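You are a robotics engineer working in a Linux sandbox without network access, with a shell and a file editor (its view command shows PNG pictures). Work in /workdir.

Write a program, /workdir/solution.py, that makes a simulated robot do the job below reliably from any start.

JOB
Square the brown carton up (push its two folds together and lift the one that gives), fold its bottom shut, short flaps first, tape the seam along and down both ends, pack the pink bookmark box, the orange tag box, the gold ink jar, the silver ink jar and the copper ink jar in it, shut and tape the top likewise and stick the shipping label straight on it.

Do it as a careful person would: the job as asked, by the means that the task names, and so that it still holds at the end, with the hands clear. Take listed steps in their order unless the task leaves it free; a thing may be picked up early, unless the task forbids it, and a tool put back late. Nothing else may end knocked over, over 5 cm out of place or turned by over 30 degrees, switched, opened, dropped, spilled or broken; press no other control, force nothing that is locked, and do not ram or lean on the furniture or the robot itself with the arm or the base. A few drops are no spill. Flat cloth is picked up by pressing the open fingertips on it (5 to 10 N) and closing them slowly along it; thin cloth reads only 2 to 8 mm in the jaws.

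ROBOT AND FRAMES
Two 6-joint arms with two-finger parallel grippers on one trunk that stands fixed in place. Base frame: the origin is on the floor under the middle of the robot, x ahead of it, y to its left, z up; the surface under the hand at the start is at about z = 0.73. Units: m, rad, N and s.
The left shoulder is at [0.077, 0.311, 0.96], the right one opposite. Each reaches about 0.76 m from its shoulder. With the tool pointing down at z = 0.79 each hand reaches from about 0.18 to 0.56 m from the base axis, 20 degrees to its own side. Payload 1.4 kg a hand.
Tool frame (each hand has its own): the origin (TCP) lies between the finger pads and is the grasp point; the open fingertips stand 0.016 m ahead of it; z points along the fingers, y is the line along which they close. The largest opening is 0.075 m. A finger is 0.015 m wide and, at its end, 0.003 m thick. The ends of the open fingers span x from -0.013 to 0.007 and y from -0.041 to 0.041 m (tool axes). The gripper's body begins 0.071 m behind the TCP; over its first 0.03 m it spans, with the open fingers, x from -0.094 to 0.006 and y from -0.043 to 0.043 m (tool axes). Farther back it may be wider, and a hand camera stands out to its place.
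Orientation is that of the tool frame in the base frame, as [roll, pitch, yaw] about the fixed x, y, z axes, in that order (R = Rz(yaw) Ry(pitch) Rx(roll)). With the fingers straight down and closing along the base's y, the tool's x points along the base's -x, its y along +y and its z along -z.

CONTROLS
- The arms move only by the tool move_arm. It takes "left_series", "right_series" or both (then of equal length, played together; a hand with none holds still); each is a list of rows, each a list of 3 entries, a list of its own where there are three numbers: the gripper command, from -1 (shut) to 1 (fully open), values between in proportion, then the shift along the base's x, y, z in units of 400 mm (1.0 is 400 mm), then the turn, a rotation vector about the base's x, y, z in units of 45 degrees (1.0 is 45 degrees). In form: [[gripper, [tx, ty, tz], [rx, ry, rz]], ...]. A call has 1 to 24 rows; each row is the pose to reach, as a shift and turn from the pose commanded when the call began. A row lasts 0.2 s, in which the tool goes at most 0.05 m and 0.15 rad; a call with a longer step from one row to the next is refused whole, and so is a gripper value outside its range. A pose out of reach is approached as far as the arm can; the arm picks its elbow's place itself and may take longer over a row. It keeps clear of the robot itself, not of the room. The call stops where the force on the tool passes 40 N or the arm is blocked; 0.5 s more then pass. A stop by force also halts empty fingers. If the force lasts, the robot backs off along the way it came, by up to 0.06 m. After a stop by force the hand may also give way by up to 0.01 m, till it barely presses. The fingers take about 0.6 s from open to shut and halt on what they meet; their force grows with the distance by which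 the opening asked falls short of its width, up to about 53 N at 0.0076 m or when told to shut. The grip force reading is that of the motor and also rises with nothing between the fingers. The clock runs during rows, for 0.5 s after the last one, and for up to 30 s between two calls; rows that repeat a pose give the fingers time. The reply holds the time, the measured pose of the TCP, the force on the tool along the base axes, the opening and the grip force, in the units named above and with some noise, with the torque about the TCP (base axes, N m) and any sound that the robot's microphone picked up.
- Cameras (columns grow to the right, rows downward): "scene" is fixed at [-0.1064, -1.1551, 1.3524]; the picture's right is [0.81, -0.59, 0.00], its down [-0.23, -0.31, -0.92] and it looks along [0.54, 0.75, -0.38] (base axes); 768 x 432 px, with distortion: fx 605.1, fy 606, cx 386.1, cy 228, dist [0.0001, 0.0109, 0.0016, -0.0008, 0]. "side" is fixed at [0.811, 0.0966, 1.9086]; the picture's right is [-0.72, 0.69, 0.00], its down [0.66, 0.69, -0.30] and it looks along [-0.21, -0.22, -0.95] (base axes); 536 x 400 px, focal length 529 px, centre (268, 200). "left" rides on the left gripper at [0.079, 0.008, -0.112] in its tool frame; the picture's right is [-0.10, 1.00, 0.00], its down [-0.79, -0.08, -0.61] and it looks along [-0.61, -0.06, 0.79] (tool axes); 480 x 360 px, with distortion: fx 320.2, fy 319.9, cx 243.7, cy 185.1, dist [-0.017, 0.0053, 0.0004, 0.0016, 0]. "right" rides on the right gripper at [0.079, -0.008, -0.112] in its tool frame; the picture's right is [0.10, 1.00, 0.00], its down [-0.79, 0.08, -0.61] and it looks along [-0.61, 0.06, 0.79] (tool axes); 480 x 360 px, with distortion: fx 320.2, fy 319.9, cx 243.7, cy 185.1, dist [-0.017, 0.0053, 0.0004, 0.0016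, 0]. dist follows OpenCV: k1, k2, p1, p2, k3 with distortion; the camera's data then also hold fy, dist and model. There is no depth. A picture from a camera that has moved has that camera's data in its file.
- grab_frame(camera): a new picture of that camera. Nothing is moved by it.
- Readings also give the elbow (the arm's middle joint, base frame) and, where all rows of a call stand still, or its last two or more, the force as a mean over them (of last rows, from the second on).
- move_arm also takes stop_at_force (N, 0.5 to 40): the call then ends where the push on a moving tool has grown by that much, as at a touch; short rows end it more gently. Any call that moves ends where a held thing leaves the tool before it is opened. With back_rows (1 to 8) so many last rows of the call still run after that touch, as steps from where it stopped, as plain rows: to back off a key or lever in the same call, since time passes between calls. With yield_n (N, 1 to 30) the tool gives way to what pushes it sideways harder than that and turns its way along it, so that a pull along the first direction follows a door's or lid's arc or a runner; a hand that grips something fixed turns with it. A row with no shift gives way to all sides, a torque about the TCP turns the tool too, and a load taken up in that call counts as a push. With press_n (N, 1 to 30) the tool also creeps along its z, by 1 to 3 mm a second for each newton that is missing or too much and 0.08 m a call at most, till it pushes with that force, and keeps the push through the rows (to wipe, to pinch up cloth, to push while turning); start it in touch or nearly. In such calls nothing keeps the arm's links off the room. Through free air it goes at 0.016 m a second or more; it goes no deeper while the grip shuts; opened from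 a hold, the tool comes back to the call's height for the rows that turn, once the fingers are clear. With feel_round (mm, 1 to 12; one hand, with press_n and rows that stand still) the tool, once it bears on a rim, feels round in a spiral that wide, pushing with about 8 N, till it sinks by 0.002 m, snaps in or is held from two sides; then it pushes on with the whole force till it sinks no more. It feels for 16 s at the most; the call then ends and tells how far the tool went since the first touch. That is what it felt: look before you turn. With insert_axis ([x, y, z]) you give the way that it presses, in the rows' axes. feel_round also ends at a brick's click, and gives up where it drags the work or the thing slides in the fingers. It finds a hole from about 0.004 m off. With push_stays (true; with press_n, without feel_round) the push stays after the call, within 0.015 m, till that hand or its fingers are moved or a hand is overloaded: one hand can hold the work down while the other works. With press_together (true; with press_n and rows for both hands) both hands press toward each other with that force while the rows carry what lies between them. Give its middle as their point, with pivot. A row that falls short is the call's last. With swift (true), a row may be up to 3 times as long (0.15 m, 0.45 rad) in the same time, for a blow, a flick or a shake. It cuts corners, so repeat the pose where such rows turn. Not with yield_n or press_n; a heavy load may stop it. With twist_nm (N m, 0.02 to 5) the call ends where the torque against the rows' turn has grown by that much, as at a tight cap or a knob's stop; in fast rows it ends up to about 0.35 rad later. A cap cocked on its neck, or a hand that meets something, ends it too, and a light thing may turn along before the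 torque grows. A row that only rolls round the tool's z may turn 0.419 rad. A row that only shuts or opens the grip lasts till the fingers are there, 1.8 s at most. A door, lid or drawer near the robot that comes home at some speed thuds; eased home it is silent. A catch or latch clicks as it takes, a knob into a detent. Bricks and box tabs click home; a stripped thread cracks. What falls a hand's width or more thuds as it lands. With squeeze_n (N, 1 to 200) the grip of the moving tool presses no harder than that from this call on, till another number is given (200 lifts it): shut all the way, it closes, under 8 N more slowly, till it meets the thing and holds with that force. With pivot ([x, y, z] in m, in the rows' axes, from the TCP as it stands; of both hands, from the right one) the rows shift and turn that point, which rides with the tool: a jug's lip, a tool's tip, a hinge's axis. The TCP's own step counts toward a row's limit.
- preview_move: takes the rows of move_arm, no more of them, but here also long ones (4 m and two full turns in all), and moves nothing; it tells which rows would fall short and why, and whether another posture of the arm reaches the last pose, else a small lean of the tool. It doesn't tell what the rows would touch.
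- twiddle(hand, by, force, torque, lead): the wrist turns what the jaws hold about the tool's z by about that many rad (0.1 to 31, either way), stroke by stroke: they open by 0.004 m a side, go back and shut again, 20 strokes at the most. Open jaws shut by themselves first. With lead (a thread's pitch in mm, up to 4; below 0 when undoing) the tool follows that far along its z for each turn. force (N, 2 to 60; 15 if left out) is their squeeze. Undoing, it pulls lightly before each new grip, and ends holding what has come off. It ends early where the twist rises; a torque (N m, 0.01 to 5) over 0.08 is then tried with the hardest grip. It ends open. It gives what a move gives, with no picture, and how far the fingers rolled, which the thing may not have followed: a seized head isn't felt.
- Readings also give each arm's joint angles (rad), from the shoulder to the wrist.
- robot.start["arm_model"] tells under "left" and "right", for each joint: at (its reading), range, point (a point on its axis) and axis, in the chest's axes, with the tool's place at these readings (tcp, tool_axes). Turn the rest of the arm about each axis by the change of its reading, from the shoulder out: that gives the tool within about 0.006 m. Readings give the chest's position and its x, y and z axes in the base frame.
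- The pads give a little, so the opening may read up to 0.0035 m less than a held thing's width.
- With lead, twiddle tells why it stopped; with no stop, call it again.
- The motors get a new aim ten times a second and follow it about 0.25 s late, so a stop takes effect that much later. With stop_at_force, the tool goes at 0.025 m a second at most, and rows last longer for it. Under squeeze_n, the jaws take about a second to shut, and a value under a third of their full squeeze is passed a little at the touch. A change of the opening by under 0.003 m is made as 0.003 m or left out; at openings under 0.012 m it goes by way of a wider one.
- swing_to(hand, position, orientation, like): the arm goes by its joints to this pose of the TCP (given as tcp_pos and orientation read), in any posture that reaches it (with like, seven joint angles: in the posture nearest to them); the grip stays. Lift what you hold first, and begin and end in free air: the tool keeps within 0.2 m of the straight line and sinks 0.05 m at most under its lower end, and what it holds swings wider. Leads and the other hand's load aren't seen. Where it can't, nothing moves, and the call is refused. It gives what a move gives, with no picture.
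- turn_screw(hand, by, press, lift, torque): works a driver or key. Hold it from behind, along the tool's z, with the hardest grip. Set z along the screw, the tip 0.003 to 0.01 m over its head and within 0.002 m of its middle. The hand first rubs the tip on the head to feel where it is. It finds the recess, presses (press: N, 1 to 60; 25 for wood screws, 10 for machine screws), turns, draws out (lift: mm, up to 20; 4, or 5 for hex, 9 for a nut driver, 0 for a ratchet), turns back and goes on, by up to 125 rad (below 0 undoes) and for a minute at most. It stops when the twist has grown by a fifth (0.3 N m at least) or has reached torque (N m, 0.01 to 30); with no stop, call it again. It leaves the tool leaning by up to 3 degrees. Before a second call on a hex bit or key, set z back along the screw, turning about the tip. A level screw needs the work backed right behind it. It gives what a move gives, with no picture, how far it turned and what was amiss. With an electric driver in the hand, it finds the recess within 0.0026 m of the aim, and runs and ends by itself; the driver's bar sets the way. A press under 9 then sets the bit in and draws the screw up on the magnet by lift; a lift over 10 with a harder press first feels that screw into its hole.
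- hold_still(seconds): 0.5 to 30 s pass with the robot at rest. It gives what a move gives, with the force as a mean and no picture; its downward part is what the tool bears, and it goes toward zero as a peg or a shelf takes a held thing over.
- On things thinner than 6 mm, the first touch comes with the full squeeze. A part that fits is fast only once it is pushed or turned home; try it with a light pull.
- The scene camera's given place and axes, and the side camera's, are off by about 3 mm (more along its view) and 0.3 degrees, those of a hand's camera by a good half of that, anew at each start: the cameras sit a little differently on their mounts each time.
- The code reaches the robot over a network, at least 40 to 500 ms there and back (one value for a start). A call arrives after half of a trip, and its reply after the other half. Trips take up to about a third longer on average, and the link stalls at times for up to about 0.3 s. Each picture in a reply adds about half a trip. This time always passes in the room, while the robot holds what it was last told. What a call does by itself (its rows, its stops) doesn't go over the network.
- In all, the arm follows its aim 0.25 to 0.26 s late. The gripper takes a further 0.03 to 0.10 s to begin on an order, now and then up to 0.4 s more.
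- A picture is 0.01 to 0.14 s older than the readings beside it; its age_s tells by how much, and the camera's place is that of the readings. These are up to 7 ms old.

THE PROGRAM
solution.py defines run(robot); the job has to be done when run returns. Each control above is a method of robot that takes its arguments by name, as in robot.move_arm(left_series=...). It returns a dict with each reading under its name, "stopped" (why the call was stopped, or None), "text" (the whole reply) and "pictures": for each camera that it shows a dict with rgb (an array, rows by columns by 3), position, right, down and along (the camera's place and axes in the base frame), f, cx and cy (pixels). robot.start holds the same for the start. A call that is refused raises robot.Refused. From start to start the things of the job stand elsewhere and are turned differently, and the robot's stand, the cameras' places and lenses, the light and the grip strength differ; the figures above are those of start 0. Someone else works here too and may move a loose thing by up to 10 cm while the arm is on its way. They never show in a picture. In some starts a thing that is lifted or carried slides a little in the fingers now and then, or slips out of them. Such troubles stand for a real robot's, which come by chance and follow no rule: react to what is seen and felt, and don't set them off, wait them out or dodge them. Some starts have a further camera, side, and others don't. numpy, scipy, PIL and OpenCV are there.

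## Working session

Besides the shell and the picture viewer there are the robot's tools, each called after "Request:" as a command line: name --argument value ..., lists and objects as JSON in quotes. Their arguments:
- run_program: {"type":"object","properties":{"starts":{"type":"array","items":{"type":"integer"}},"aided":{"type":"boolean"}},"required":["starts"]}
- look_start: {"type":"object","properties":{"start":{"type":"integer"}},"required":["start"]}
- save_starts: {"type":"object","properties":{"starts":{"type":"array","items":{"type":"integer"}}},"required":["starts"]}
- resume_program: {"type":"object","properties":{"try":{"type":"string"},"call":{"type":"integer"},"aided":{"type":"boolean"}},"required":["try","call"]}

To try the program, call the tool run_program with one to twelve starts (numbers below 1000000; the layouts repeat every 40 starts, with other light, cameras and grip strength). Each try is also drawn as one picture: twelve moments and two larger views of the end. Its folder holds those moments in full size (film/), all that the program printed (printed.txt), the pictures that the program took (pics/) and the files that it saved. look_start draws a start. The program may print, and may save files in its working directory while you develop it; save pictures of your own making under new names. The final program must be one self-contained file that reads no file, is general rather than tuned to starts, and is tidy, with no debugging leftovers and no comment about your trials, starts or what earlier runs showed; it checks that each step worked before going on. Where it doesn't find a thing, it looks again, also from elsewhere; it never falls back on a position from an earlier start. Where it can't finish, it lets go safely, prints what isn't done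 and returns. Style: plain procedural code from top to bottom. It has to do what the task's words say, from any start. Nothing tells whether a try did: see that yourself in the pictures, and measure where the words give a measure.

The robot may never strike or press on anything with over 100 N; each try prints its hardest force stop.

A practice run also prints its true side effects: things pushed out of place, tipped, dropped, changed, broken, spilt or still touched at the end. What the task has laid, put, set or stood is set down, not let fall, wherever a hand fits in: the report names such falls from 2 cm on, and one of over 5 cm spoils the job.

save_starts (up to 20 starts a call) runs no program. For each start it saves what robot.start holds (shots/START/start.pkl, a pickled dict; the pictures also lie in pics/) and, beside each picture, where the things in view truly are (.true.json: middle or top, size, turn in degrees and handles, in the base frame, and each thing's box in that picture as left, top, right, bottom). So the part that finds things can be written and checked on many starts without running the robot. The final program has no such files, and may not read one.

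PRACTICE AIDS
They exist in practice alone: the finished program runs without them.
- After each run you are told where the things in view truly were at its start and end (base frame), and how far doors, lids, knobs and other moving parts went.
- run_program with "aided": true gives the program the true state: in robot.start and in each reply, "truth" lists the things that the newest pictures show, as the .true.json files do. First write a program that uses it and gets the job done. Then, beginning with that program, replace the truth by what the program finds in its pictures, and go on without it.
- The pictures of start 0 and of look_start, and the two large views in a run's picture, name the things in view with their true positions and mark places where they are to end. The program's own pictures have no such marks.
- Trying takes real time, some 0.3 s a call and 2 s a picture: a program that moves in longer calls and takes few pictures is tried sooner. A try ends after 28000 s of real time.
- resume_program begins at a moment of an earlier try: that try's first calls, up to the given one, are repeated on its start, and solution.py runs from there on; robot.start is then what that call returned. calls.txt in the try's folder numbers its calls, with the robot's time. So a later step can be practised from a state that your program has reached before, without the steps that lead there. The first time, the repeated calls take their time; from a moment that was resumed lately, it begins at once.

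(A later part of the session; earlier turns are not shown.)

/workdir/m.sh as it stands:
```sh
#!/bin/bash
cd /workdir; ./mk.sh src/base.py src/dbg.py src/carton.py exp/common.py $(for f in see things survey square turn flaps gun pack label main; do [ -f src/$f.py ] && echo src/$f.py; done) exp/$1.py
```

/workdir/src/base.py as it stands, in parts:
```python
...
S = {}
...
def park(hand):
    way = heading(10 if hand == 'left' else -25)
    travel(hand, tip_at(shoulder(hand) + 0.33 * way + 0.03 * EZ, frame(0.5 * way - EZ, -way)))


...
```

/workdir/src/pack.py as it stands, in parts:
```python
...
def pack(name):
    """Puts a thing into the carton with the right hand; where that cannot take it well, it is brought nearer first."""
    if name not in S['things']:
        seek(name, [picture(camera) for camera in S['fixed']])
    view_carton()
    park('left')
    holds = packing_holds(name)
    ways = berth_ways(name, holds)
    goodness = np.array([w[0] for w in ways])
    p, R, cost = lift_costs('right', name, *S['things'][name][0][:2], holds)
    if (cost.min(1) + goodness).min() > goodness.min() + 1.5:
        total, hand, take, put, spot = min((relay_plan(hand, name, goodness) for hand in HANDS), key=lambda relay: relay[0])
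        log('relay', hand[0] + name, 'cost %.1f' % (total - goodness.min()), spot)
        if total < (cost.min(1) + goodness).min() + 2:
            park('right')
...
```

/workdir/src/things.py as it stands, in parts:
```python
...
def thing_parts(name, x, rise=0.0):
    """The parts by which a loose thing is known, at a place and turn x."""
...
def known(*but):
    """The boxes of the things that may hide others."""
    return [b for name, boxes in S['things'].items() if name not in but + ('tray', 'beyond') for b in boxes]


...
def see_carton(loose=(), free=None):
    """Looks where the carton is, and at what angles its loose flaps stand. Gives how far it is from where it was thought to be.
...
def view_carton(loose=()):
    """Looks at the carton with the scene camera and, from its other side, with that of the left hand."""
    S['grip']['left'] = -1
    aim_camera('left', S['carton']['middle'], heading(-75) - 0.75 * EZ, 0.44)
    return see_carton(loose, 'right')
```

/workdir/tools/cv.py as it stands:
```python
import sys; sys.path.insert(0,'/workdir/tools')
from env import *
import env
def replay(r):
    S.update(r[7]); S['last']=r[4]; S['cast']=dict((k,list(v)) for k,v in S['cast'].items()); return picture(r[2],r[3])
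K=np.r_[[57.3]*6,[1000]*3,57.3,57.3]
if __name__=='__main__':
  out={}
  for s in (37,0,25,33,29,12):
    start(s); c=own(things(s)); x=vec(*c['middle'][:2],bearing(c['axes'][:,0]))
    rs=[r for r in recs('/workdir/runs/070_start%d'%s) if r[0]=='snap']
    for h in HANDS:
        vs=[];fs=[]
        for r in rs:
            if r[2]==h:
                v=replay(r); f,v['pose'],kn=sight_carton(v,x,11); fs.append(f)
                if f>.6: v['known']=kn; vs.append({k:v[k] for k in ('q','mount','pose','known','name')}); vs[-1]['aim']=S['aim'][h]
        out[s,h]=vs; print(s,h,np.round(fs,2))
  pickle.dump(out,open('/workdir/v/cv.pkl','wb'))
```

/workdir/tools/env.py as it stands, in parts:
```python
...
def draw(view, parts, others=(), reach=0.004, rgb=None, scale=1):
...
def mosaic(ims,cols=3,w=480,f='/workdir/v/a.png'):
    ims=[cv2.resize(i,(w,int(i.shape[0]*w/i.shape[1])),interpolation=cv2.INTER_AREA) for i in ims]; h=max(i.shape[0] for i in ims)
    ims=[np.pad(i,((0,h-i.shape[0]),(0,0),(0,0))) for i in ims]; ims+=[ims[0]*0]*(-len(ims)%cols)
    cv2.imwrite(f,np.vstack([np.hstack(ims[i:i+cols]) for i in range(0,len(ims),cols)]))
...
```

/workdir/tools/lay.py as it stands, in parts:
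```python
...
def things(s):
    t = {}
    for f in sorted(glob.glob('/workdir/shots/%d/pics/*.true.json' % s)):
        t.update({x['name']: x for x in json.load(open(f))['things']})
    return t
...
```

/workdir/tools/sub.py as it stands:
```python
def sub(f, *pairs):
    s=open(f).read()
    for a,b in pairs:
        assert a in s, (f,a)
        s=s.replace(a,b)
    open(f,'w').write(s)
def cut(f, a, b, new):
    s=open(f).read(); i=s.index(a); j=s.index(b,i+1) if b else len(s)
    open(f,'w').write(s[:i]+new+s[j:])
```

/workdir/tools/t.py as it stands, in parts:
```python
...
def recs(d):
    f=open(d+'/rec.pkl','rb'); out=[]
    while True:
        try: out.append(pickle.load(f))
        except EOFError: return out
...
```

```bash
cd /workdir && cat > /tmp/e8.py <<'EOF'
exec(open('tools/sub.py').read())
sub('src/things.py', ("""    return see_carton(loose, 'right')
""", """    see_carton(loose, 'right')
    park('left')
"""))
sub('src/gun.py', ("""    view_carton()
    park('left')
    check_tape""", """    view_carton()
    check_tape"""))
sub('src/pack.py', ("""    view_carton()
    park('left')
""", """    view_carton()
"""))
EOF
python3 /tmp/e8.py; ./m.sh full; (OMP_NUM_THREADS=1 LIM=6 python3 tools/dry.py 12 3 26 8 & OMP_NUM_THREADS=1 LIM=6 python3 tools/dry.py 31 37 17 4; wait)
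```

```text
31 553c 1187s 14s clri:8 rerp:6 paor:10  
12 551c 1191s 16s clri:8 paor:7  
37 542c 1154s 15s clri:8 rerp:6 paor:7  
 3 525c 1115s 15s clri:8 paor:8  
17 486c 996s 15s clri:9 paor:7  
26 553c 1183s 17s sl:13 clri:8 paor:7  
 4 517c 1104s 14s clri:8 paor:7  
 8 538c 1162s 15s clri:8 paor:7  
```

Request:
run_program --starts '[106,111,123,128]' --aided true

```text
start 106: the program ran to its end; ended at 519 s after 214 calls; force stops 3, the hardest at 40 N; side effects: none; picture: runs/082_start106/film.png
truly, at the start (base frame, m): brown carton middle [0.417, -0.093, 0.732], turned 5.0 degrees; pink bookmark box middle [0.34, 0.206, 0.746], turned -92.0 degrees; brown carton inside top [0.421, -0.137, 0.808], turned 5.0 degrees; orange tag box middle [0.425, 0.202, 0.75], turned -92.0 degrees; gold ink jar middle [0.505, 0.263, 0.754], turned -92.0 degrees; silver ink jar middle [0.503, 0.199, 0.754], turned -92.0 degrees; copper ink jar middle [0.5, 0.136, 0.754], turned -92.0 degrees; shipping label middle [0.637, 0.125, 0.805], turned -70.0 degrees; order tray middle [0.42, 0.203, 0.735], turned -92.0 degrees; brown carton left wall middle [0.382, -0.096, 0.738], turned to 2.0 degrees (shut 90.0, open 0.0); brown carton left bottom flap middle [0.389, -0.18, 0.738], turned to 0.0 degrees (shut 90.0, open 0.0); brown carton left top flap middle [0.375, -0.011, 0.738], turned to 0.0 degrees (shut 90.0, open 0.0); brown carton front bottom flap middle [0.425, -0.181, 0.732], turned to 0.0 degrees (shut 90.0, open 0.0); brown carton front top flap middle [0.409, -0.004, 0.732], turned to 0.0 degrees (shut 90.0, open 0.0); brown carton back wall middle [0.566, -0.08, 0.741], turned to 178.0 degrees (shut 90.0, open 0.0); brown carton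 back bottom flap middle [0.574, -0.168, 0.741], turned to 0.0 degrees (shut 90.0, open 0.0)
truly, at the end (base frame, m): brown carton middle [0.502, -0.154, 0.856], turned 136.0 degrees; pink bookmark box middle [0.34, 0.206, 0.746], turned -92.0 degrees; brown carton inside top [0.449, -0.209, 0.901], turned 136.0 degrees; orange tag box middle [0.44, 0.222, 0.75], turned -82.0 degrees; gold ink jar middle [0.505, 0.263, 0.754], turned -92.0 degrees; silver ink jar middle [0.503, 0.2, 0.754], turned -92.0 degrees; copper ink jar middle [0.5, 0.136, 0.754], turned -92.0 degrees; shipping label middle [0.637, 0.125, 0.805], turned -70.0 degrees; brown carton back bottom flap middle [0.374, -0.239, 0.945], turned to -0.3 degrees (shut 90.0, open 0.0); brown carton left bottom flap middle [0.518, -0.274, 0.941], turned to 0.0 degrees (shut 90.0, open 0.0); brown carton back wall middle [0.374, -0.239, 0.856], turned to 103.2 degrees (shut 90.0, open 0.0); brown carton left wall middle [0.518, -0.274, 0.856], turned to 76.8 degrees (shut 90.0, open 0.0); red tape gun middle [0.472, -0.468, 0.759], turned 1.0 degrees; brown carton back top flap middle [0.374, -0.238, 0.768], turned to 0.6 degrees (shut 90.0, open 0.0); order tray middle [0.42, 0.203, 0.735], turned -92.0 degrees; brown carton front bottom flap middle [0.501, -0.154, 0.945], turned to 1.4 degrees (shut 90.0, open 0.0)
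truly, parts that move: brown carton left wall turns from 90 (shut) to 0 (open) degrees: 2 at the start, 2 to 135 on the way, 76.8 at the end; brown carton left bottom flap turns from 90 (shut) to 0 (open) degrees: 0 at the start, 0 to 0 on the way, 0 at the end; brown carton left top flap turns from 90 (shut) to 0 (open) degrees: 0 at the start, -1.2 to 1.5 on the way, 1.3 at the end; brown carton front bottom flap turns from 90 (shut) to 0 (open) degrees: 0 at the start, -2.1 to 2.3 on the way, 1.4 at the end; brown carton front top flap turns from 90 (shut) to 0 (open) degrees: 0 at the start, -0.1 to 1.2 on the way, 0.5 at the end; brown carton back wall turns from 90 (shut) to 0 (open) degrees: 178 at the start, 45 to 178 on the way, 103.2 at the end; brown carton back bottom flap turns from 90 (shut) to 0 (open) degrees: 0 at the start, -0.4 to 0 on the way, -0.3 at the end; brown carton right bottom flap turns from 90 (shut) to 0 (open) degrees: -0 at the start, -3.5 to 0.9 on the way, 0.9 at the end
While shutting and taping the bottom: the tape gun keeps moving.
While shutting and taping the bottom: the tape gun keeps moving.
Not done: shutting and taping the bottom; turning the carton over; packing the pink bookmark box; packing the orange tag box; packing the gold ink jar; packing the silver ink jar; packing the copper ink jar; shutting and taping the top; taking the label; laying the label on; rubbing the label on; putting the tape gun back.

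start 111: the program ran to its end; ended at 338 s after 166 calls; force stops 3, the hardest at 40 N; side effects: none; picture: runs/082_start111/film.png
truly, at the start (base frame, m): brown carton middle [0.518, -0.175, 0.732], turned -83.0 degrees; pink bookmark box middle [0.485, 0.105, 0.746], turned -90.0 degrees; brown carton inside top [0.474, -0.181, 0.808], turned -83.0 degrees; orange tag box middle [0.57, 0.105, 0.75], turned -90.0 degrees; gold ink jar middle [0.648, 0.169, 0.754], turned -90.0 degrees; silver ink jar middle [0.648, 0.105, 0.754], turned -90.0 degrees; copper ink jar middle [0.648, 0.041, 0.754], turned -90.0 degrees; shipping label middle [0.753, 0.05, 0.805], turned -109.0 degrees; brown carton front bottom flap middle [0.43, -0.186, 0.732], turned to 0.0 degrees (shut 90.0, open 0.0); brown carton left bottom flap middle [0.429, -0.151, 0.738], turned to 0.0 degrees (shut 90.0, open 0.0); brown carton back bottom flap middle [0.449, -0.335, 0.741], turned to 0.0 degrees (shut 90.0, open 0.0); brown carton left wall middle [0.514, -0.14, 0.738], turned to 2.0 degrees (shut 90.0, open 0.0); brown carton right bottom flap middle [0.457, -0.369, 0.734], turned to -0.0 degrees (shut 90.0, open 0.0); brown carton back wall middle [0.537, -0.324, 0.741], turned to 178.0 degrees (shut 90.0, open 0.0); brown carton right wall middle [0.541, -0.359, 0.734], turned to 2.0 degrees (shut 90.0, open 0.0); brown carton left top flap middle [0.598, -0.13, 0.738], turned to 0.0 degrees (shut 90.0, open 0.0)
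truly, at the end (base frame, m): pink bookmark box middle [0.485, 0.105, 0.746], turned -90.0 degrees; brown carton inside top [0.433, -0.059, 0.828], turned -101.0 degrees; orange tag box middle [0.57, 0.105, 0.75], turned -90.0 degrees; gold ink jar middle [0.648, 0.169, 0.754], turned -90.0 degrees; silver ink jar middle [0.648, 0.105, 0.754], turned -90.0 degrees; copper ink jar middle [0.648, 0.041, 0.754], turned -90.0 degrees; shipping label middle [0.753, 0.05, 0.805], turned -109.0 degrees; brown carton right bottom flap middle [0.36, -0.225, 0.736], turned to -0.7 degrees (shut 90.0, open 0.0); brown carton right wall middle [0.443, -0.241, 0.736], turned to 2.0 degrees (shut 90.0, open 0.0); brown carton back bottom flap middle [0.363, -0.19, 0.746], turned to 0.6 degrees (shut 90.0, open 0.0); brown carton back wall middle [0.45, -0.207, 0.746], turned to 178.0 degrees (shut 90.0, open 0.0); brown carton right top flap middle [0.526, -0.257, 0.737], turned to 1.1 degrees (shut 90.0, open 0.0); brown carton back top flap middle [0.537, -0.224, 0.747], turned to -0.7 degrees (shut 90.0, open 0.0); red tape gun middle [0.621, -0.558, 0.759], turned -2.0 degrees; order tray middle [0.565, 0.105, 0.735], turned -90.0 degrees; brown carton left bottom flap middle [0.402, -0.01, 0.761], turned to 0.6 degrees (shut 90.0, open 0.0)
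truly, parts that move: brown carton front bottom flap turns from 90 (shut) to 0 (open) degrees: 0 at the start, -0.5 to 0 on the way, -0.5 at the end; brown carton left bottom flap turns from 90 (shut) to 0 (open) degrees: 0 at the start, 0 to 0.6 on the way, 0.6 at the end; brown carton back bottom flap turns from 90 (shut) to 0 (open) degrees: 0 at the start, 0 to 0.6 on the way, 0.6 at the end; brown carton left wall turns from 90 (shut) to 0 (open) degrees: 2 at the start, 2 to 2.1 on the way, 2 at the end; brown carton right bottom flap turns from 90 (shut) to 0 (open) degrees: -0 at the start, -0.7 to -0 on the way, -0.7 at the end; brown carton back wall turns from 90 (shut) to 0 (open) degrees: 178 at the start, 177.9 to 178 on the way, 178 at the end; brown carton right wall turns from 90 (shut) to 0 (open) degrees: 2 at the start, 2 to 2.1 on the way, 2 at the end; brown carton left top flap turns from 90 (shut) to 0 (open) degrees: 0 at the start, 0 to 0.6 on the way, 0.6 at the end
While squaring the carton up: the carton is not as it should be.
While squaring the carton up: the carton is not as it should be.
Not done: squaring the carton up; standing it on its top; shutting and taping the bottom; turning the carton over; packing the pink bookmark box; packing the orange tag box; packing the gold ink jar; packing the silver ink jar; packing the copper ink jar; shutting and taping the top; taking the label; laying the label on; rubbing the label on; putting the tape gun back.

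start 123: the program ran to its end; ended at 234 s after 117 calls; force stops 1, the hardest at 40 N; side effects: none; picture: runs/082_start123/film.png
truly, at the start (base frame, m): brown carton middle [0.407, -0.175, 0.732], turned -95.0 degrees; pink bookmark box middle [0.293, 0.115, 0.746], turned -91.0 degrees; brown carton inside top [0.363, -0.171, 0.808], turned -95.0 degrees; orange tag box middle [0.378, 0.114, 0.75], turned -91.0 degrees; gold ink jar middle [0.457, 0.177, 0.754], turned -91.0 degrees; silver ink jar middle [0.456, 0.113, 0.754], turned -91.0 degrees; copper ink jar middle [0.456, 0.049, 0.754], turned -91.0 degrees; shipping label middle [0.568, 0.048, 0.805], turned -95.0 degrees; brown carton left bottom flap middle [0.326, -0.132, 0.738], turned to 0.0 degrees (shut 90.0, open 0.0); brown carton front bottom flap middle [0.319, -0.167, 0.732], turned to 0.0 degrees (shut 90.0, open 0.0); brown carton left wall middle [0.41, -0.14, 0.738], turned to 2.0 degrees (shut 90.0, open 0.0); brown carton back bottom flap middle [0.304, -0.316, 0.741], turned to 0.0 degrees (shut 90.0, open 0.0); order tray middle [0.373, 0.114, 0.735], turned -91.0 degrees; brown carton back wall middle [0.393, -0.324, 0.741], turned to 178.0 degrees (shut 90.0, open 0.0); brown carton left top flap middle [0.495, -0.148, 0.738], turned to 0.0 degrees (shut 90.0, open 0.0); brown carton front top flap middle [0.495, -0.183, 0.732], turned to 0.0 degrees (shut 90.0, open 0.0)
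truly, at the end (base frame, m): brown carton middle [0.406, -0.056, 0.781], turned -102.0 degrees; pink bookmark box middle [0.293, 0.115, 0.746], turned -91.0 degrees; brown carton inside top [0.353, -0.058, 0.853], turned -102.0 degrees; orange tag box middle [0.378, 0.114, 0.75], turned -91.0 degrees; gold ink jar middle [0.457, 0.177, 0.754], turned -91.0 degrees; silver ink jar middle [0.456, 0.113, 0.754], turned -91.0 degrees; copper ink jar middle [0.456, 0.049, 0.754], turned -91.0 degrees; shipping label middle [0.568, 0.048, 0.805], turned -95.0 degrees; red tape gun middle [0.391, -0.582, 0.759], turned 13.0 degrees; orange t-shirt middle [0.601, 0.353, 0.766], its own corners (two of the hem, then the upper outer ends) [[0.605, 0.274, 0.735], [0.597, 0.346, 0.735], [0.699, 0.402, 0.735], [0.524, 0.298, 0.735]], the middle of its top edge [0.624, 0.437, 0.739], 21% lying open; brown carton back wall middle [0.374, -0.201, 0.763], turned to 178.0 degrees (shut 90.0, open 0.0); brown carton back top flap middle [0.46, -0.221, 0.77], turned to 0.5 degrees (shut 90.0, open 0.0); shirt basket middle [0.61, 0.35, 0.772], turned 0.0 degrees; brown carton back bottom flap middle [0.287, -0.181, 0.757], turned to -1.1 degrees (shut 90.0, open 0.0); order tray middle [0.373, 0.114, 0.735], turned -91.0 degrees; brown carton left bottom flap middle [0.33, -0.004, 0.787], turned to -0.2 degrees (shut 90.0, open 0.0)
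truly, parts that move: brown carton left bottom flap turns from 90 (shut) to 0 (open) degrees: 0 at the start, -0.2 to 0 on the way, -0.2 at the end; brown carton front bottom flap turns from 90 (shut) to 0 (open) degrees: 0 at the start, 0 to 0.6 on the way, 0.6 at the end; brown carton left wall turns from 90 (shut) to 0 (open) degrees: 2 at the start, 2 to 2.1 on the way, 2 at the end; brown carton back bottom flap turns from 90 (shut) to 0 (open) degrees: 0 at the start, -1.1 to 0 on the way, -1.1 at the end; brown carton back wall turns from 90 (shut) to 0 (open) degrees: 178 at the start, 177.9 to 178 on the way, 178 at the end; brown carton left top flap turns from 90 (shut) to 0 (open) degrees: 0 at the start, -1.1 to 0 on the way, -1.1 at the end; brown carton front top flap turns from 90 (shut) to 0 (open) degrees: 0 at the start, 0 to 1.3 on the way, 1.3 at the end; brown carton back top flap turns from 90 (shut) to 0 (open) degrees: 0 at the start, 0 to 0.5 on the way, 0.5 at the end
While squaring the carton up: the carton is not as it should be.
While squaring the carton up: the carton is not as it should be.
Not done: squaring the carton up; standing it on its top; shutting and taping the bottom; turning the carton over; packing the pink bookmark box; packing the orange tag box; packing the gold ink jar; packing the silver ink jar; packing the copper ink jar; shutting and taping the top; taking the label; laying the label on; rubbing the label on; putting the tape gun back.

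start 128: the program ran to its end; ended at 1145 s after 500 calls; force stops 2, the hardest at 40 N; side effects: none; picture: runs/082_start128/film.png
truly, at the start (base frame, m): brown carton middle [0.433, -0.097, 0.732], turned -64.0 degrees; pink bookmark box middle [0.385, 0.155, 0.746], turned -90.0 degrees; brown carton inside top [0.393, -0.116, 0.808], turned -64.0 degrees; orange tag box middle [0.47, 0.155, 0.75], turned -90.0 degrees; gold ink jar middle [0.548, 0.219, 0.754], turned -90.0 degrees; silver ink jar middle [0.548, 0.155, 0.754], turned -90.0 degrees; copper ink jar middle [0.548, 0.091, 0.754], turned -90.0 degrees; shipping label middle [0.677, 0.09, 0.805], turned -90.0 degrees; brown carton front bottom flap middle [0.353, -0.136, 0.732], turned to 0.0 degrees (shut 90.0, open 0.0); brown carton left bottom flap middle [0.341, -0.102, 0.738], turned to 0.0 degrees (shut 90.0, open 0.0); brown carton left wall middle [0.417, -0.065, 0.738], turned to 2.0 degrees (shut 90.0, open 0.0); brown carton back bottom flap middle [0.419, -0.27, 0.741], turned to 0.0 degrees (shut 90.0, open 0.0); brown carton back wall middle [0.499, -0.231, 0.741], turned to 178.0 degrees (shut 90.0, open 0.0); brown carton right bottom flap middle [0.438, -0.3, 0.734], turned to -0.0 degrees (shut 90.0, open 0.0); brown carton right wall middle [0.514, -0.263, 0.734], turned to 2.0 degrees (shut 90.0, open 0.0); brown carton left top flap middle [0.493, -0.028, 0.738], turned to 0.0 degrees (shut 90.0, open 0.0)
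truly, at the end (base frame, m): brown carton middle [0.506, -0.146, 0.782], turned -44.0 degrees; pink bookmark box middle [0.494, -0.188, 0.749], turned -45.0 degrees; brown carton inside top [0.452, -0.201, 0.738], turned -44.0 degrees; orange tag box middle [0.395, 0.02, 0.746], turned 0.0 degrees; gold ink jar middle [0.548, 0.219, 0.754], turned -90.0 degrees; silver ink jar middle [0.548, 0.155, 0.754], turned -90.0 degrees; copper ink jar middle [0.548, 0.091, 0.754], turned -90.0 degrees; shipping label middle [0.677, 0.09, 0.805], turned -90.0 degrees; brown carton back top flap middle [0.399, -0.257, 0.871], turned to -0.6 degrees (shut 90.0, open 0.0); brown carton right top flap middle [0.532, -0.28, 0.867], turned to -0.0 degrees (shut 90.0, open 0.0); brown carton back wall middle [0.399, -0.257, 0.783], turned to 90.9 degrees (shut 90.0, open 0.0); red tape gun middle [0.427, -0.602, 0.759], turned 44.0 degrees; brown carton right wall middle [0.532, -0.28, 0.782], turned to 89.1 degrees (shut 90.0, open 0.0); brown carton left top flap middle [0.373, -0.123, 0.867], turned to 0.0 degrees (shut 90.0, open 0.0); order tray middle [0.465, 0.155, 0.735], turned -90.0 degrees; brown carton back bottom flap middle [0.426, -0.23, 0.732], turned to 89.9 degrees (shut 90.0, open 0.0)
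truly, parts that move: brown carton front bottom flap turns from 90 (shut) to 0 (open) degrees: 0 at the start, -0.1 to 90.3 on the way, 90.1 at the end; brown carton left bottom flap turns from 90 (shut) to 0 (open) degrees: 0 at the start, -1 to 94.6 on the way, 89.7 at the end; brown carton left wall turns from 90 (shut) to 0 (open) degrees: 2 at the start, 2 to 135 on the way, 89.1 at the end; brown carton back bottom flap turns from 90 (shut) to 0 (open) degrees: 0 at the start, -1.3 to 90.3 on the way, 89.9 at the end; brown carton back wall turns from 90 (shut) to 0 (open) degrees: 178 at the start, 45 to 178 on the way, 90.9 at the end; brown carton right bottom flap turns from 90 (shut) to 0 (open) degrees: -0 at the start, -2.6 to 172 on the way, 89.8 at the end; brown carton right wall turns from 90 (shut) to 0 (open) degrees: 2 at the start, 2 to 135 on the way, 89.1 at the end; brown carton left top flap turns from 90 (shut) to 0 (open) degrees: 0 at the start, -5.2 to 0 on the way, 0 at the end
While packing the orange tag box: the orange tag box was moved.
While packing the orange tag box: the orange tag box was moved.
Not done: packing the orange tag box; packing the gold ink jar; packing the silver ink jar; packing the copper ink jar; shutting and taping the top; taking the label; laying the label on; rubbing the label on; putting the tape gun back.
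```

```bash
cd /workdir; cat sees.sh lg.sh mv.sh; grep -n -v '^  #' runs/082_start106/log.txt | grep -v '^[0-9]*:travel' | tail -60 | cut -c1-200
```

```text
#!/bin/bash
# compact log: sees.sh RUN from n
W=400 ./lg.sh $1 "${2:-STEP squar}" "${4:-STEP|see |slide|TROUBLE|tuck|crease|round|long fl|tape |heard|!|relay|pack|label|bear}" ${3:-50} | sed -E "s/ \[[-0-9 ]*\] ERR/ ERR/; s/rot \[[-0-9]+ [-0-9]+ ([-0-9]+)\]/r\1/; s/(cost [0-9.]+) \[[0-9 ]*\]/\1/; s/'//g; s/found //; s/-0([] ])/0\1/g" | cut -c1-150
#!/bin/bash
# lg.sh run [from regex] [grep -E pattern] [n]
cd /workdir; d=$(ls -d runs/$1* | tail -1); sed -n "/${2:-.}/,\$p" $d/log.txt | grep -E "${3:-^[^ ]|^  [^# ]|!|stopped|blocked}" | grep -vE '^travel [a-z]+ 0|^aim|^sight|^MARK' | sed -E 's/\. /  /g; s/\.\]/]/g; s/ +/ /g; s/\[ /[/g' | cut -c1-${W:-190} | head -${4:-60}
#!/bin/bash
# mv.sh run from-regex skip n
cd /workdir; d=$(ls -d runs/$1* | tail -1); sed -n "/$2/,\$p" $d/log.txt | sed -E 's/\. /  /g; s/\.\]/]/g; s/ +/ /g; s/\[ /[/g' | cut -c1-${W:-150} | tail -n +${3:-1} | head -${4:-40}
299:  fit gun [  0.5064  -0.467  316.928 ] found 0.36 doubt 9.1 [('right', 744), ('right', 406)] ERR -5 -5 -44
303:  fit gun [ 0.5118 -0.4674  0.3767] found 0.29 doubt 2.5 [('right', 429)] ERR 1 -5 -1
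304:  fit gun [  0.5853  -0.567  314.9822] found 0.19 doubt 3.5 [('right', 59)] ERR 74 -105 -46
305:  fit gun [ 0.5338 -0.438   4.9192] found 0.10 doubt 8.1 [('right', 226)] ERR 23 24 4
306:  fit gun [  0.5764  -0.5412 142.8638] found 0.13 doubt 29.5 [('right', 8)] ERR 66 -79 142
307:  fit gun [ 0.5118 -0.4674  0.3781] found 0.29 doubt 2.5 [('right', 409)] ERR 1 -5 -1
308:  fit gun [ 0.5159 -0.4606 66.6683] found 0.42 doubt 13.3 [('right', 327), ('side', 318)] ERR 5 2 66
309:  fit gun [  0.5122  -0.4543 134.5116] found 0.45 doubt 7.4 [('side', 324), ('right', 205)] ERR 1 8 134
310:aim right 0.1 [ 0.09  0.1  -0.99] 0.34
313:  fit gun [ 0.5106 -0.4661  0.481 ] found 0.88 doubt 2.2 [('right', 956)] ERR -0 -4 -1
314:  fit gun [ 0.5152 -0.4604 70.1378] found 0.67 doubt 11.1 [('right', 794)] ERR 4 2 69
315:  fit gun [  0.5143  -0.4573 100.1447] found 0.63 doubt 9.9 [('right', 902)] ERR 3 5 99
319:  fit gun [ 0.5115 -0.4671  0.394 ] found 0.27 doubt 2.5 [('right', 435)] ERR 1 -5 -1
320:  fit gun [  0.586   -0.5612 319.7598] found 0.23 doubt 3.6 [('right', 134)] ERR 75 -99 -41
321:  fit gun [ 0.5015 -0.4848 -0.6496] found 0.13 doubt 4.4 [('right', 435)] ERR -9 -22 -2
322:  fit gun [  0.5827  -0.5457 126.4067] found 0.10 doubt 26.9 [('right', 8)] ERR 72 -83 125
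323:  fit gun [ 0.5115 -0.4671  0.3831] found 0.27 doubt 2.5 [('right', 441)] ERR 1 -5 -1
324:  fit gun [ 0.5157 -0.4603 66.5579] found 0.40 doubt 13.1 [('right', 334), ('side', 318)] ERR 5 2 66
325:  fit gun [  0.5119  -0.454  134.574 ] found 0.45 doubt 7.0 [('side', 324), ('right', 210)] ERR 1 8 134
326:aim right 0.1 [ 0.09  0.1  -0.99] 0.34
329:  fit gun [ 0.5107 -0.4664  0.4437] found 0.88 doubt 2.2 [('right', 951)] ERR -0 -4 -1
330:  fit gun [ 0.5154 -0.4606 70.128 ] found 0.69 doubt 10.6 [('right', 791)] ERR 4 2 69
331:  fit gun [  0.5065  -0.4669 319.0172] found 0.58 doubt 10.8 [('right', 753)] ERR -4 -5 -42
332:TROUBLE 181 the tape gun keeps moving
341:STEP shutting and taping the bottom 187 436.9
342:shift gun cost 0.0 [-0.93  0.   -0.37]
346:  fit gun [ 0.5119 -0.467  -0.1876] found 0.27 doubt 2.5 [('right', 430)] ERR 1 -5 -1
347:  fit gun [  0.5883  -0.5661 317.2168] found 0.19 doubt 4.4 [('right', 59)] ERR 77 -104 -44
348:  fit gun [ 0.4366 -0.427  37.2097] found 0.06 doubt 7.1 [('right', 765)] ERR -74 35 36
349:  fit gun [ 0.5021 -0.4844 -0.726 ] found 0.13 doubt 4.2 [('right', 431)] ERR -9 -22 -2
350:  fit gun [ 0.5119 -0.4671 -0.1836] found 0.27 doubt 2.5 [('right', 437)] ERR 1 -5 -1
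351:  fit gun [ 0.5162 -0.4598 66.8825] found 0.40 doubt 13.2 [('right', 331), ('side', 318)] ERR 5 3 66
352:  fit gun [  0.5124  -0.4535 134.4675] found 0.44 doubt 7.2 [('side', 324), ('right', 206)] ERR 1 9 133
353:aim right 0.1 [ 0.09  0.1  -0.99] 0.34
356:  fit gun [ 0.5102 -0.4663  0.4133] found 0.88 doubt 2.2 [('right', 940)] ERR -1 -4 -1
357:  fit gun [ 0.5143 -0.4606 70.5183] found 0.69 doubt 10.3 [('right', 819)] ERR 3 2 70
358:  fit gun [  0.5056  -0.4669 317.5414] found 0.55 doubt 10.2 [('right', 744)] ERR -5 -5 -43
362:  fit gun [ 0.5114 -0.4672 -0.1232] found 0.30 doubt 2.4 [('right', 434)] ERR 0 -5 -1
363:  fit gun [  0.5949  -0.5764 316.4027] found 0.16 doubt 6.2 [('right', 60)] ERR 84 -114 -45
364:  fit gun [ 0.5104 -0.4716 10.1285] found 0.14 doubt 5.6 [('right', 435)] ERR -0 -9 9
365:  fit gun [ 0.435 -0.427 39.072] found 0.08 doubt 10.4 [('right', 975)] ERR -76 35 38
366:  fit gun [ 0.5114 -0.4673 -0.154 ] found 0.29 doubt 2.4 [('right', 438)] ERR 0 -5 -1
367:  fit gun [ 0.5159 -0.46   66.6422] found 0.40 doubt 13.7 [('right', 332), ('side', 318)] ERR 5 2 66
368:  fit gun [  0.5121  -0.4538 134.6405] found 0.45 doubt 7.4 [('side', 324), ('right', 207)] ERR 1 9 134
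369:aim right 0.1 [ 0.09  0.1  -0.99] 0.34
372:  fit gun [ 0.5105 -0.4661  0.4387] found 0.88 doubt 2.2 [('right', 952)] ERR -0 -4 -1
373:  fit gun [ 0.5149 -0.4611 65.7214] found 0.71 doubt 11.6 [('right', 791)] ERR 4 1 65
374:  fit gun [  0.514   -0.4574 100.3871] found 0.65 doubt 9.5 [('right', 900)] ERR 3 5 99
378:  fit gun [ 0.5121 -0.4669  0.1518] found 0.24 doubt 2.5 [('right', 436)] ERR 1 -5 -1
379:  fit gun [  0.588   -0.5585 321.0405] found 0.18 doubt 3.8 [('right', 115)] ERR 77 -96 -40
380:  fit gun [  0.4827  -0.489  345.1743] found 0.09 doubt 5.3 [('right', 635)] ERR -28 -27 -16
381:  fit gun [  0.581   -0.5426 143.9764] found 0.13 doubt 29.8 [('right', 8)] ERR 70 -80 143
382:  fit gun [ 0.5117 -0.4675 -0.3609] found 0.26 doubt 2.5 [('right', 442)] ERR 1 -5 -1
383:  fit gun [ 0.5161 -0.4601 66.9023] found 0.40 doubt 13.2 [('right', 334), ('side', 318)] ERR 5 2 66
384:  fit gun [  0.5123  -0.4539 134.5696] found 0.43 doubt 7.3 [('side', 324), ('right', 209)] ERR 1 8 134
385:aim right 0.1 [ 0.09  0.1  -0.99] 0.34
388:  fit gun [ 0.5104 -0.4662  0.4448] found 0.91 doubt 2.2 [('right', 945)] ERR -0 -4 -1
389:  fit gun [ 0.5149 -0.4604 70.69  ] found 0.68 doubt 10.4 [('right', 786)] ERR 4 2 70
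390:  fit gun [  0.514   -0.4572 101.0179] found 0.66 doubt 9.9 [('right', 895)] ERR 3 5 100
391:TROUBLE 208 the tape gun keeps moving
```

```bash
cd /workdir && grep -n -v '^  #' runs/082_start128/log.txt | grep -v '^[0-9]*:travel' | tail -42 | cut -c1-200
```

```text
616:aim left 0.1 [ 0.29 -0.77 -0.57] 0.44
620:  see #400 0 ['sc', 'le'] found 0.81 [ 447. -200.  783.] yaw 136 open 89 [90. 90. 90. 90.  2.  1. -1. -1.] ERR [-6.  2.  0.] rot [ 0. -0.  0.] open 0 flaps [90. 90. 90. 93.  1.  0. -1. -0.]
624:relay lpink cost 0.0 [  0.39   0.02 -15.  ]
631:  fit pink [ 0.3778  0.1554 89.8233] found 0.85 doubt 2.3 [('left', 1232)] ERR -7 0 -0
646:pack pink cost 0.0 3.5
652:  fit pink [  0.3895   0.0186 -15.4736] found 0.78 doubt 2.7 [('right', 646)] ERR -3 3 1
668:packed pink (array([ 26.,  41., -34.]), 0.749, 0, -0.7635462613266952)
669:MARK packing the pink bookmark box 439
670:STEP packing the orange tag box 439 990.9
671:aim left 0.0 [ 0.23 -0.77 -0.59] 0.44
674:  see #442 0 ['sc', 'le'] found 0.83 [ 446. -200.  783.] yaw 136 open 89 [90. 90. 90. 90.  1.  0. -1. -0.] ERR [-6.  1.  0.] rot [0. 0. 0.] open 0 flaps [90. 90. 90. 90.  1.  0. -1. -0.]
677:relay lorange cost 0.0 [0.39 0.02 0.  ]
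684:  fit orange [ 0.4627  0.1552 89.765 ] found 0.84 doubt 2.0 [('left', 1214)] ERR -7 0 -0
699:pack orange cost 0.0 6.7
704:  fit orange [ 0.3875  0.0221 -0.1151] found 0.33 doubt 6.4 [('right', 685)] ERR -8 2 -0
705:  fit orange [  0.4309  -0.0998 152.783 ] found 0.57 doubt 11.3 [('right', 175)] ERR 36 -120 -27
706:  fit orange [ 0.31   0.012 10.   ] found 0.00 doubt 20.0 [('right', 0)] ERR -85 -8 10
707:  fit orange [0.3525 0.0221 0.0301] found 0.44 doubt 6.0 [('right', 700)] ERR -42 2 0
708:  fit orange [ 0.3651 -0.0061 90.2754] found 0.18 doubt 6.6 [('right', 629)] ERR -30 -26 -90
709:  fit orange [ 0.556 -0.296 40.   ] found 0.00 doubt 20.0 [('side', 275)] ERR 161 -316 40
710:  fit orange [ 0.3874  0.0222 -0.1234] found 0.33 doubt 6.4 [('right', 692)] ERR -8 2 -0
714:aim left 0.3 [ 0.09  0.01 -1.  ] 0.28900000000000003
718:  fit orange [ 0.3868  0.022  -0.3547] found 0.59 doubt 2.2 [('left', 812), ('right', 701)] ERR -8 2 -0
719:  fit orange [ 0.3614 -0.0058 89.5434] found 0.27 doubt 3.3 [('left', 814)] ERR -34 -26 90
720:  fit orange [  0.3869   0.022  179.5897] found 0.59 doubt 2.2 [('left', 812), ('right', 584)] ERR -8 2 -0
721:TROUBLE 471 the orange tag box was moved
731:STEP packing the orange tag box 478 1086.5
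732:aim left 0.0 [ 0.23 -0.77 -0.59] 0.44
735:  see #481 0 ['sc', 'le'] found 0.79 [ 446. -201.  783.] yaw 136 open 89 [90. 90. 90. 90.  1.  0. -1.  0.] ERR [-6.  0.  1.] rot [ 0. -0.  0.] open 0 flaps [90. 90. 90. 90.  1.  0. -1. -0.]
738:pack orange cost 0.0 6.6
743:  fit orange [ 0.3881  0.0201 -0.8393] found 0.34 doubt 6.8 [('right', 599)] ERR -7 0 -1
744:  fit orange [  0.4205  -0.0965 151.3163] found 0.57 doubt 15.9 [('right', 195)] ERR 25 -117 -29
745:  fit orange [ 0.3148  0.0202 -0.4017] found 0.15 doubt 12.5 [('right', 0)] ERR -80 0 -0
746:  fit orange [ 0.3541  0.0205 -0.7089] found 0.42 doubt 6.2 [('right', 656)] ERR -41 1 -1
747:  fit orange [ 0.363  -0.0078 90.2124] found 0.19 doubt 4.4 [('right', 466)] ERR -32 -28 -90
748:  fit orange [ 0.556 -0.296 40.   ] found 0.00 doubt 20.0 [('side', 275)] ERR 161 -316 40
749:  fit orange [ 0.5341 -0.3131 61.487 ] found 0.15 doubt 16.6 [('side', 275), ('scene', 150)] ERR 139 -333 61
753:aim left 0.4 [-0.02 -0.24 -0.97] 0.34
757:  fit orange [ 0.389   0.0212 -1.9548] found 0.56 doubt 2.2 [('left', 920), ('right', 589)] ERR -6 1 -2
758:  fit orange [  0.3891   0.0212 177.8372] found 0.57 doubt 2.2 [('left', 920), ('right', 589)] ERR -6 1 -2
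759:  fit orange [ 0.3617 -0.0067 88.8218] found 0.33 doubt 3.9 [('left', 772)] ERR -33 -27 89
760:TROUBLE 493 the orange tag box was moved
```

```bash
cd /workdir && cat tools/ov.py; ls runs/082_start128/pics | tail -12; ls runs/082_start106/pics | tail -5; sed -n '700,704p' runs/082_start128/log.txt;  sed -n '343,346p' runs/082_start106/log.txt
```

```text
"""ov.py RUN n... : the carton as fitted after snap n (and truth with t), drawn on the snaps"""
import os
from cv import *
run=sys.argv[1]; ns=[int(a) for a in sys.argv[2:] if a.isdigit()]
rs=list(recs('/workdir/runs/'+run)); ims=[]
for i,r in enumerate(rs):
    if r[0]=='snap' and r[1] in ns:
        v=replay(r); nxt=next((q for q in rs[i+1:] if q[0]=='move'),None); c=nxt[3]['carton'] if nxt else S['carton']
        parts=carton_parts(c); im=draw(v,parts,known('carton'),scale=3)
        uv=pixels(v,corners(plates(c)))[0]*3; lo=np.maximum(uv.min(0)-90,0).astype(int); hi=(uv.max(0)+90).astype(int)
        im=im[lo[1]:hi[1],lo[0]:hi[0]].copy(); cv2.putText(im,'%d %s'%(r[1],r[2]),(5,25),0,.8,(255,255,255),2); ims.append(im)
mosaic(ims,int(os.environ.get('C',3)),int(os.environ.get('W',420)))
520_scene.json
520_scene.png
521_left.json
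521_left.png
526_right.json
526_right.png
527_scene.json
527_scene.png
528_side.json
528_side.png
533_left.json
533_left.png
235_scene.png
236_side.json
236_side.png
238_right.json
238_right.png
travel right 0.0 [0.067 0.023]
  #461 r [401.  19. 792.] e [-4. -1. -1.] F [1. 0. 1.] w75.0/0 
  #462 r [404.  17. 792.] e [-1. -3. -1.] F [-1. -1.  2.] w75.0/0 
  #463 r [405.  22. 794.] e [0. 2. 1.] F [-1. -3.  1.] w75.0/0 
  fit orange [ 0.3875  0.0221 -0.1151] found 0.33 doubt 6.4 [('right', 685)] ERR -8 2 -0
travel right 0.003 [0.068 0.016]
  #188 r [ 431. -488.  794.] e [-0.  4. -4.] F [-1.  1.  1.] w50.4/0 
  #189 r [ 432. -493.  795.] e [ 1. -1. -3.] F [ 2. -1. -0.] w50.4/0 
  fit gun [ 0.5119 -0.467  -0.1876] found 0.27 doubt 2.5 [('right', 430)] ERR 1 -5 -1
```

```bash
cd /workdir && cat tools/cv.py; cat > tools/ot.py <<'EOF'
"""ot.py RUN:n:name ... : a thing as noted, drawn on snaps"""
import os
from cv import *
ims=[]
for a in sys.argv[1:]:
    run,n,name=a.split(':'); n=int(n)
    for r in recs('/workdir/runs/'+run):
        if r[0]=='snap' and r[1]==n:
            v=replay(r); im=draw(v,thing_parts(name,S['at'][name]),known(name),scale=2); cv2.putText(im,'%d %s'%(r[1],r[2]),(5,25),0,.8,(255,255,255),2); ims.append(im); break
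mosaic(ims,int(os.environ.get('C',2)),int(os.environ.get('W',640)))
EOF
cd tools && python3 ot.py 082_start128:464:orange 082_start106:190:gun
```

```text
import sys; sys.path.insert(0,'/workdir/tools')
from env import *
import env
def replay(r):
    S.update(r[7]); S['last']=r[4]; S['cast']=dict((k,list(v)) for k,v in S['cast'].items()); return picture(r[2],r[3])
K=np.r_[[57.3]*6,[1000]*3,57.3,57.3]
if __name__=='__main__':
  out={}
  for s in (37,0,25,33,29,12):
    start(s); c=own(things(s)); x=vec(*c['middle'][:2],bearing(c['axes'][:,0]))
    rs=[r for r in recs('/workdir/runs/070_start%d'%s) if r[0]=='snap']
    for h in HANDS:
        vs=[];fs=[]
        for r in rs:
            if r[2]==h:
                v=replay(r); f,v['pose'],kn=sight_carton(v,x,11); fs.append(f)
                if f>.6: v['known']=kn; vs.append({k:v[k] for k in ('q','mount','pose','known','name')}); vs[-1]['aim']=S['aim'][h]
        out[s,h]=vs; print(s,h,np.round(fs,2))
  pickle.dump(out,open('/workdir/v/cv.pkl','wb'))
```

View /workdir/v/a.png

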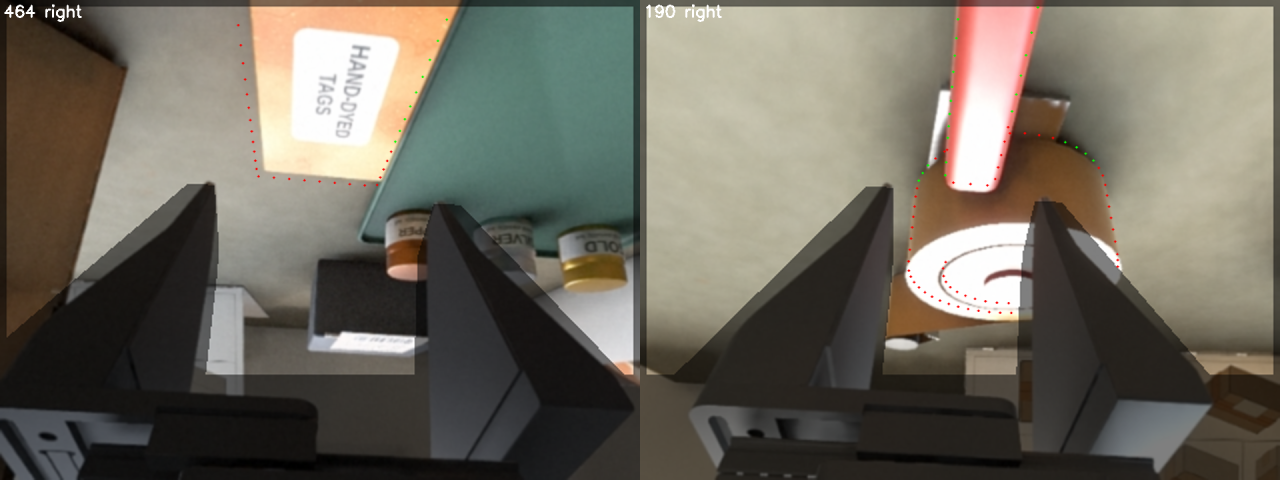

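```bash
cd /workdir && ./mv.sh 082_start123 "STEP squar" 1 90 | grep -v "^travel\|^aim" | cut -c1-140
```

```text
STEP squaring the carton up 51 123.0
 #52 l [334 -29 916] e [-2 0 -3] F [3 -2 1] w0.0/40 
 flat [0.4023 -0.2451 84.6762] 0.97 ERR 2 5 0
 #55 l [383 361 988] e [-2 4 -2] F [4 0 1] w0.0/41 
squaring here 4.5 there 1.0 [0.36 -0.2206 80 ]
slide cost 3.6 [0.4023 -0.2451 0.7361] 85 -> [0.36 -0.2206 0.7361] 80 [0.36 -0.2206 80 ] [1 0 0]
 #56 l [416 -40 761] e [-6 -1 -2] F [1 -0 1] w0.0/41 
 #57 r [384 -455 763] e [1 -1 0] F [-0 0 1] w0.0/39 
 flat [0.4033 -0.2444 84.6937] 0.94 ERR 3 5 0
 #60 l [421 -44 742] e [-0 -0 2] F [-3 2 2] w0.0/41 
 #60 r [382 -446 740] e [-2 1 -1] F [-1 -0 2] w0.0/39 
 #61 l [424 -44 742] e [3 0 1] F [-2 2 1] w0.0/41 
 #61 r [384 -449 741] e [1 -1 0] F [-2 3 1] w0.0/39 
 #62 l [420 -41 728] e [-1 5 -2] F [-3 4 6] w0.0/41 
 #62 r [385 -450 738] e [2 -4 7] F [-2 1 9] w0.0/39 
 #63 l [422 -43 728] e [2 15 -2] F [-4 7 7] w0.0/41 
 #63 r [387 -450 737] e [3 -16 5] F [-4 -5 7] w0.0/40 
 #64 l [411 -71 732] e [-9 -12 2] F [-2 4 2] w0.0/41 
 #64 r [387 -439 737] e [2 -5 6] F [-1 -6 5] w0.0/39 
 #65 l [407 -66 732] e [-4 -15 1] F [2 -1 -2] w0.0/41 
 #65 r [376 -431 740] e [10 -6 8] F [4 -6 5] w0.0/40 
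 #66 l [399 -57 732] e [-3 -14 1] F [3 -1 0] w0.0/40 
 #66 r [358 -420 743] e [12 -3 11] F [4 -5 6] w0.0/39 
 #67 l [390 -48 732] e [-3 -13 1] F [3 -0 -1] w0.0/41 
 #67 r [339 -410 743] e [12 -2 12] F [5 -5 6] w0.0/39 
 #68 l [390 -32 730] e [-4 -3 -4] F [2 -2 -2] w0.0/41 
 #68 r [331 -417 741] e [5 -3 7] F [1 2 1] w0.0/39 
 #69 l [393 -14 756] e [-3 2 -6] F [3 -2 -2] w0.0/41 
 #69 r [324 -429 763] e [1 -2 -1] F [0 1 -2] w0.0/39 
 flat [0.3721 -0.2285 80.907 ] 0.94 ERR -8 11 2
squaring here 1.4 there 1.0 [0.36 -0.2206 80 ]
square 30 5 10 0 -10 cost 1.4 0.1
 #72 l [403 -24 769] e [-1 2 -3] F [-3 2 0] w0.0/40 
 #73 r [337 -427 771] e [-3 3 -0] F [-1 -0 0] w0.0/39 
 flat [0.37 -0.2295 80.8022] 0.94 ERR -7 9 0
 #76 l [404 -30 740] e [0 2 1] F [-3 2 1] w0.0/40 
 #76 r [340 -424 739] e [-1 -0 -1] F [0 -1 2] w0.0/39 
 #77 l [407 -33 741] e [3 -2 2] F [-3 1 1] w0.0/40 
 #78 l [405 -34 742] e [1 -3 2] F [-2 1 1] w0.0/40 
 #79 l [403 -33 730] e [-1 -2 2] F [-3 2 1] w0.0/40 
 #79 r [341 -425 731] e [-0 -1 -0] F [1 -0 1] w0.0/39 
 #80 l [403 -33 728] e [-1 -2 0] F [-2 3 5] w0.0/40 
 #81 l [402 -33 728] e [1 11 -2] F [-2 5 6] w0.0/41 
 #81 r [341 -413 729] e [-2 -2 -2] F [1 -2 1] w0.0/39 
 #82 l [400 -47 731] e [-1 -2 2] F [0 -1 1] w0.0/0 stopped in row 4 (left hand): the force on the tool passed its limit a
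 #82 r [341 -418 729] e [-2 -8 -2] F [-0 -2 0] w0.0/39 stopped in row 4 (left hand): the force on the tool passed its limit a
 #83 r [342 -411 751] e [-1 -0 -3] F [-1 -3 -4] w0.0/39 
 #84 l [398 -53 732] e [-2 -7 1] F [4 23 8] w0.0/0 
 #84 r [345 -402 754] e [2 8 -0] F [-4 -25 0] w0.0/38 
 #85 l [398 -53 732] e [-3 -8 2] F [4 22 8] w0.0/0 
 #85 r [345 -401 764] e [1 7 -4] F [-4 -25 1] w0.0/40 
 #86 l [399 -51 731] e [-3 -6 2] F [6 18 8] w0.0/0 
 #86 r [346 -400 777] e [2 4 -3] F [-3 -23 1] w0.0/40 
 #87 l [399 -50 731] e [-2 -5 1] F [4 15 9] w0.0/0 
 #87 r [348 -399 790] e [4 1 -2] F [-4 -21 1] w0.0/40 
 #88 l [399 -48 730] e [-2 -4 1] F [2 14 8] w0.0/0 
 #88 r [351 -396 802] e [6 -3 -2] F [-4 -20 2] w0.0/39 
 #89 l [400 -45 730] e [-2 -0 0] F [3 8 8] w0.0/0 
 #89 r [360 -391 826] e [12 -12 0] F [-3 -17 3] w0.0/39 
 #90 l [400 -44 729] e [-1 1 -1] F [2 8 6] w0.0/0 
 #90 r [362 -385 847] e [11 -24 3] F [-1 -15 2] w0.0/39 
 #91 l [401 -41 729] e [-0 4 -1] F [1 7 7] w0.0/0 
 #91 r [364 -375 865] e [9 -36 6] F [-2 -16 5] w0.0/40 
 #92 l [402 -36 728] e [0 9 -1] F [1 7 10] w0.0/0 
 #92 r [367 -360 887] e [7 -56 13] F [-2 -19 7] w0.0/40 
 see #93 0 ['sc'] found 0.47 [385 -166 808] yaw 86 open 75 [-2 -0 -0 0 5 0 0 0] ERR [3 38 -6] rot [25 -2 3] open 73 flaps [0 0 0 -0 0 0 0 -0
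 see #94 1 ['sc', 'si'] found 0.50 [384 -160 807] yaw 85 open 78 [-0 -0 0 0 2 4 -0 0] ERR [3 42 -7] rot [25 -3 3] open 76 flaps [0 0 0 -0 0 
TROUBLE 94 the carton is not as it should be
 #95 r [362 -362 890] e [3 -53 15] F [-2 -18 6] w0.0/39 
 #96 r [355 -351 915] e [-4 -42 9] F [-2 -10 3] w0.0/39 
 #97 l [402 -34 728] e [1 11 -1] F [2 7 7] w0.0/0 
 #98 l [405 20 875] e [4 65 -38] F [0 12 -4] w0.0/0 
 #99 l [377 361 986] e [-8 3 -4] F [3 -0 2] w0.0/0 
 #100 r [360 -432 989] e [1 8 -1] F [3 0 2] w0.0/39 
STEP squaring the carton up 100 196.1
 #101 l [308 44 984] e [-3 3 -6] F [-0 0 1] w0.0/0 
 see #103 0 ['sc', 'le'] found 0.29 [416 -93 743] yaw 70 open 6 [2 1 2 -1 -0 -0 1 0] ERR [26 35 -29] rot [-9 7 -8] open 4 flaps [1 -0 0 -0 1
 see #104 1 ['sc', 'le', 'si'] found 0.36 [392 -119 735] yaw 77 open 0 [2 -0 1 -1 0 -0 -3 0] ERR [3 9 -36] rot [-9 7 -0] open -2 flaps [1 -0
```

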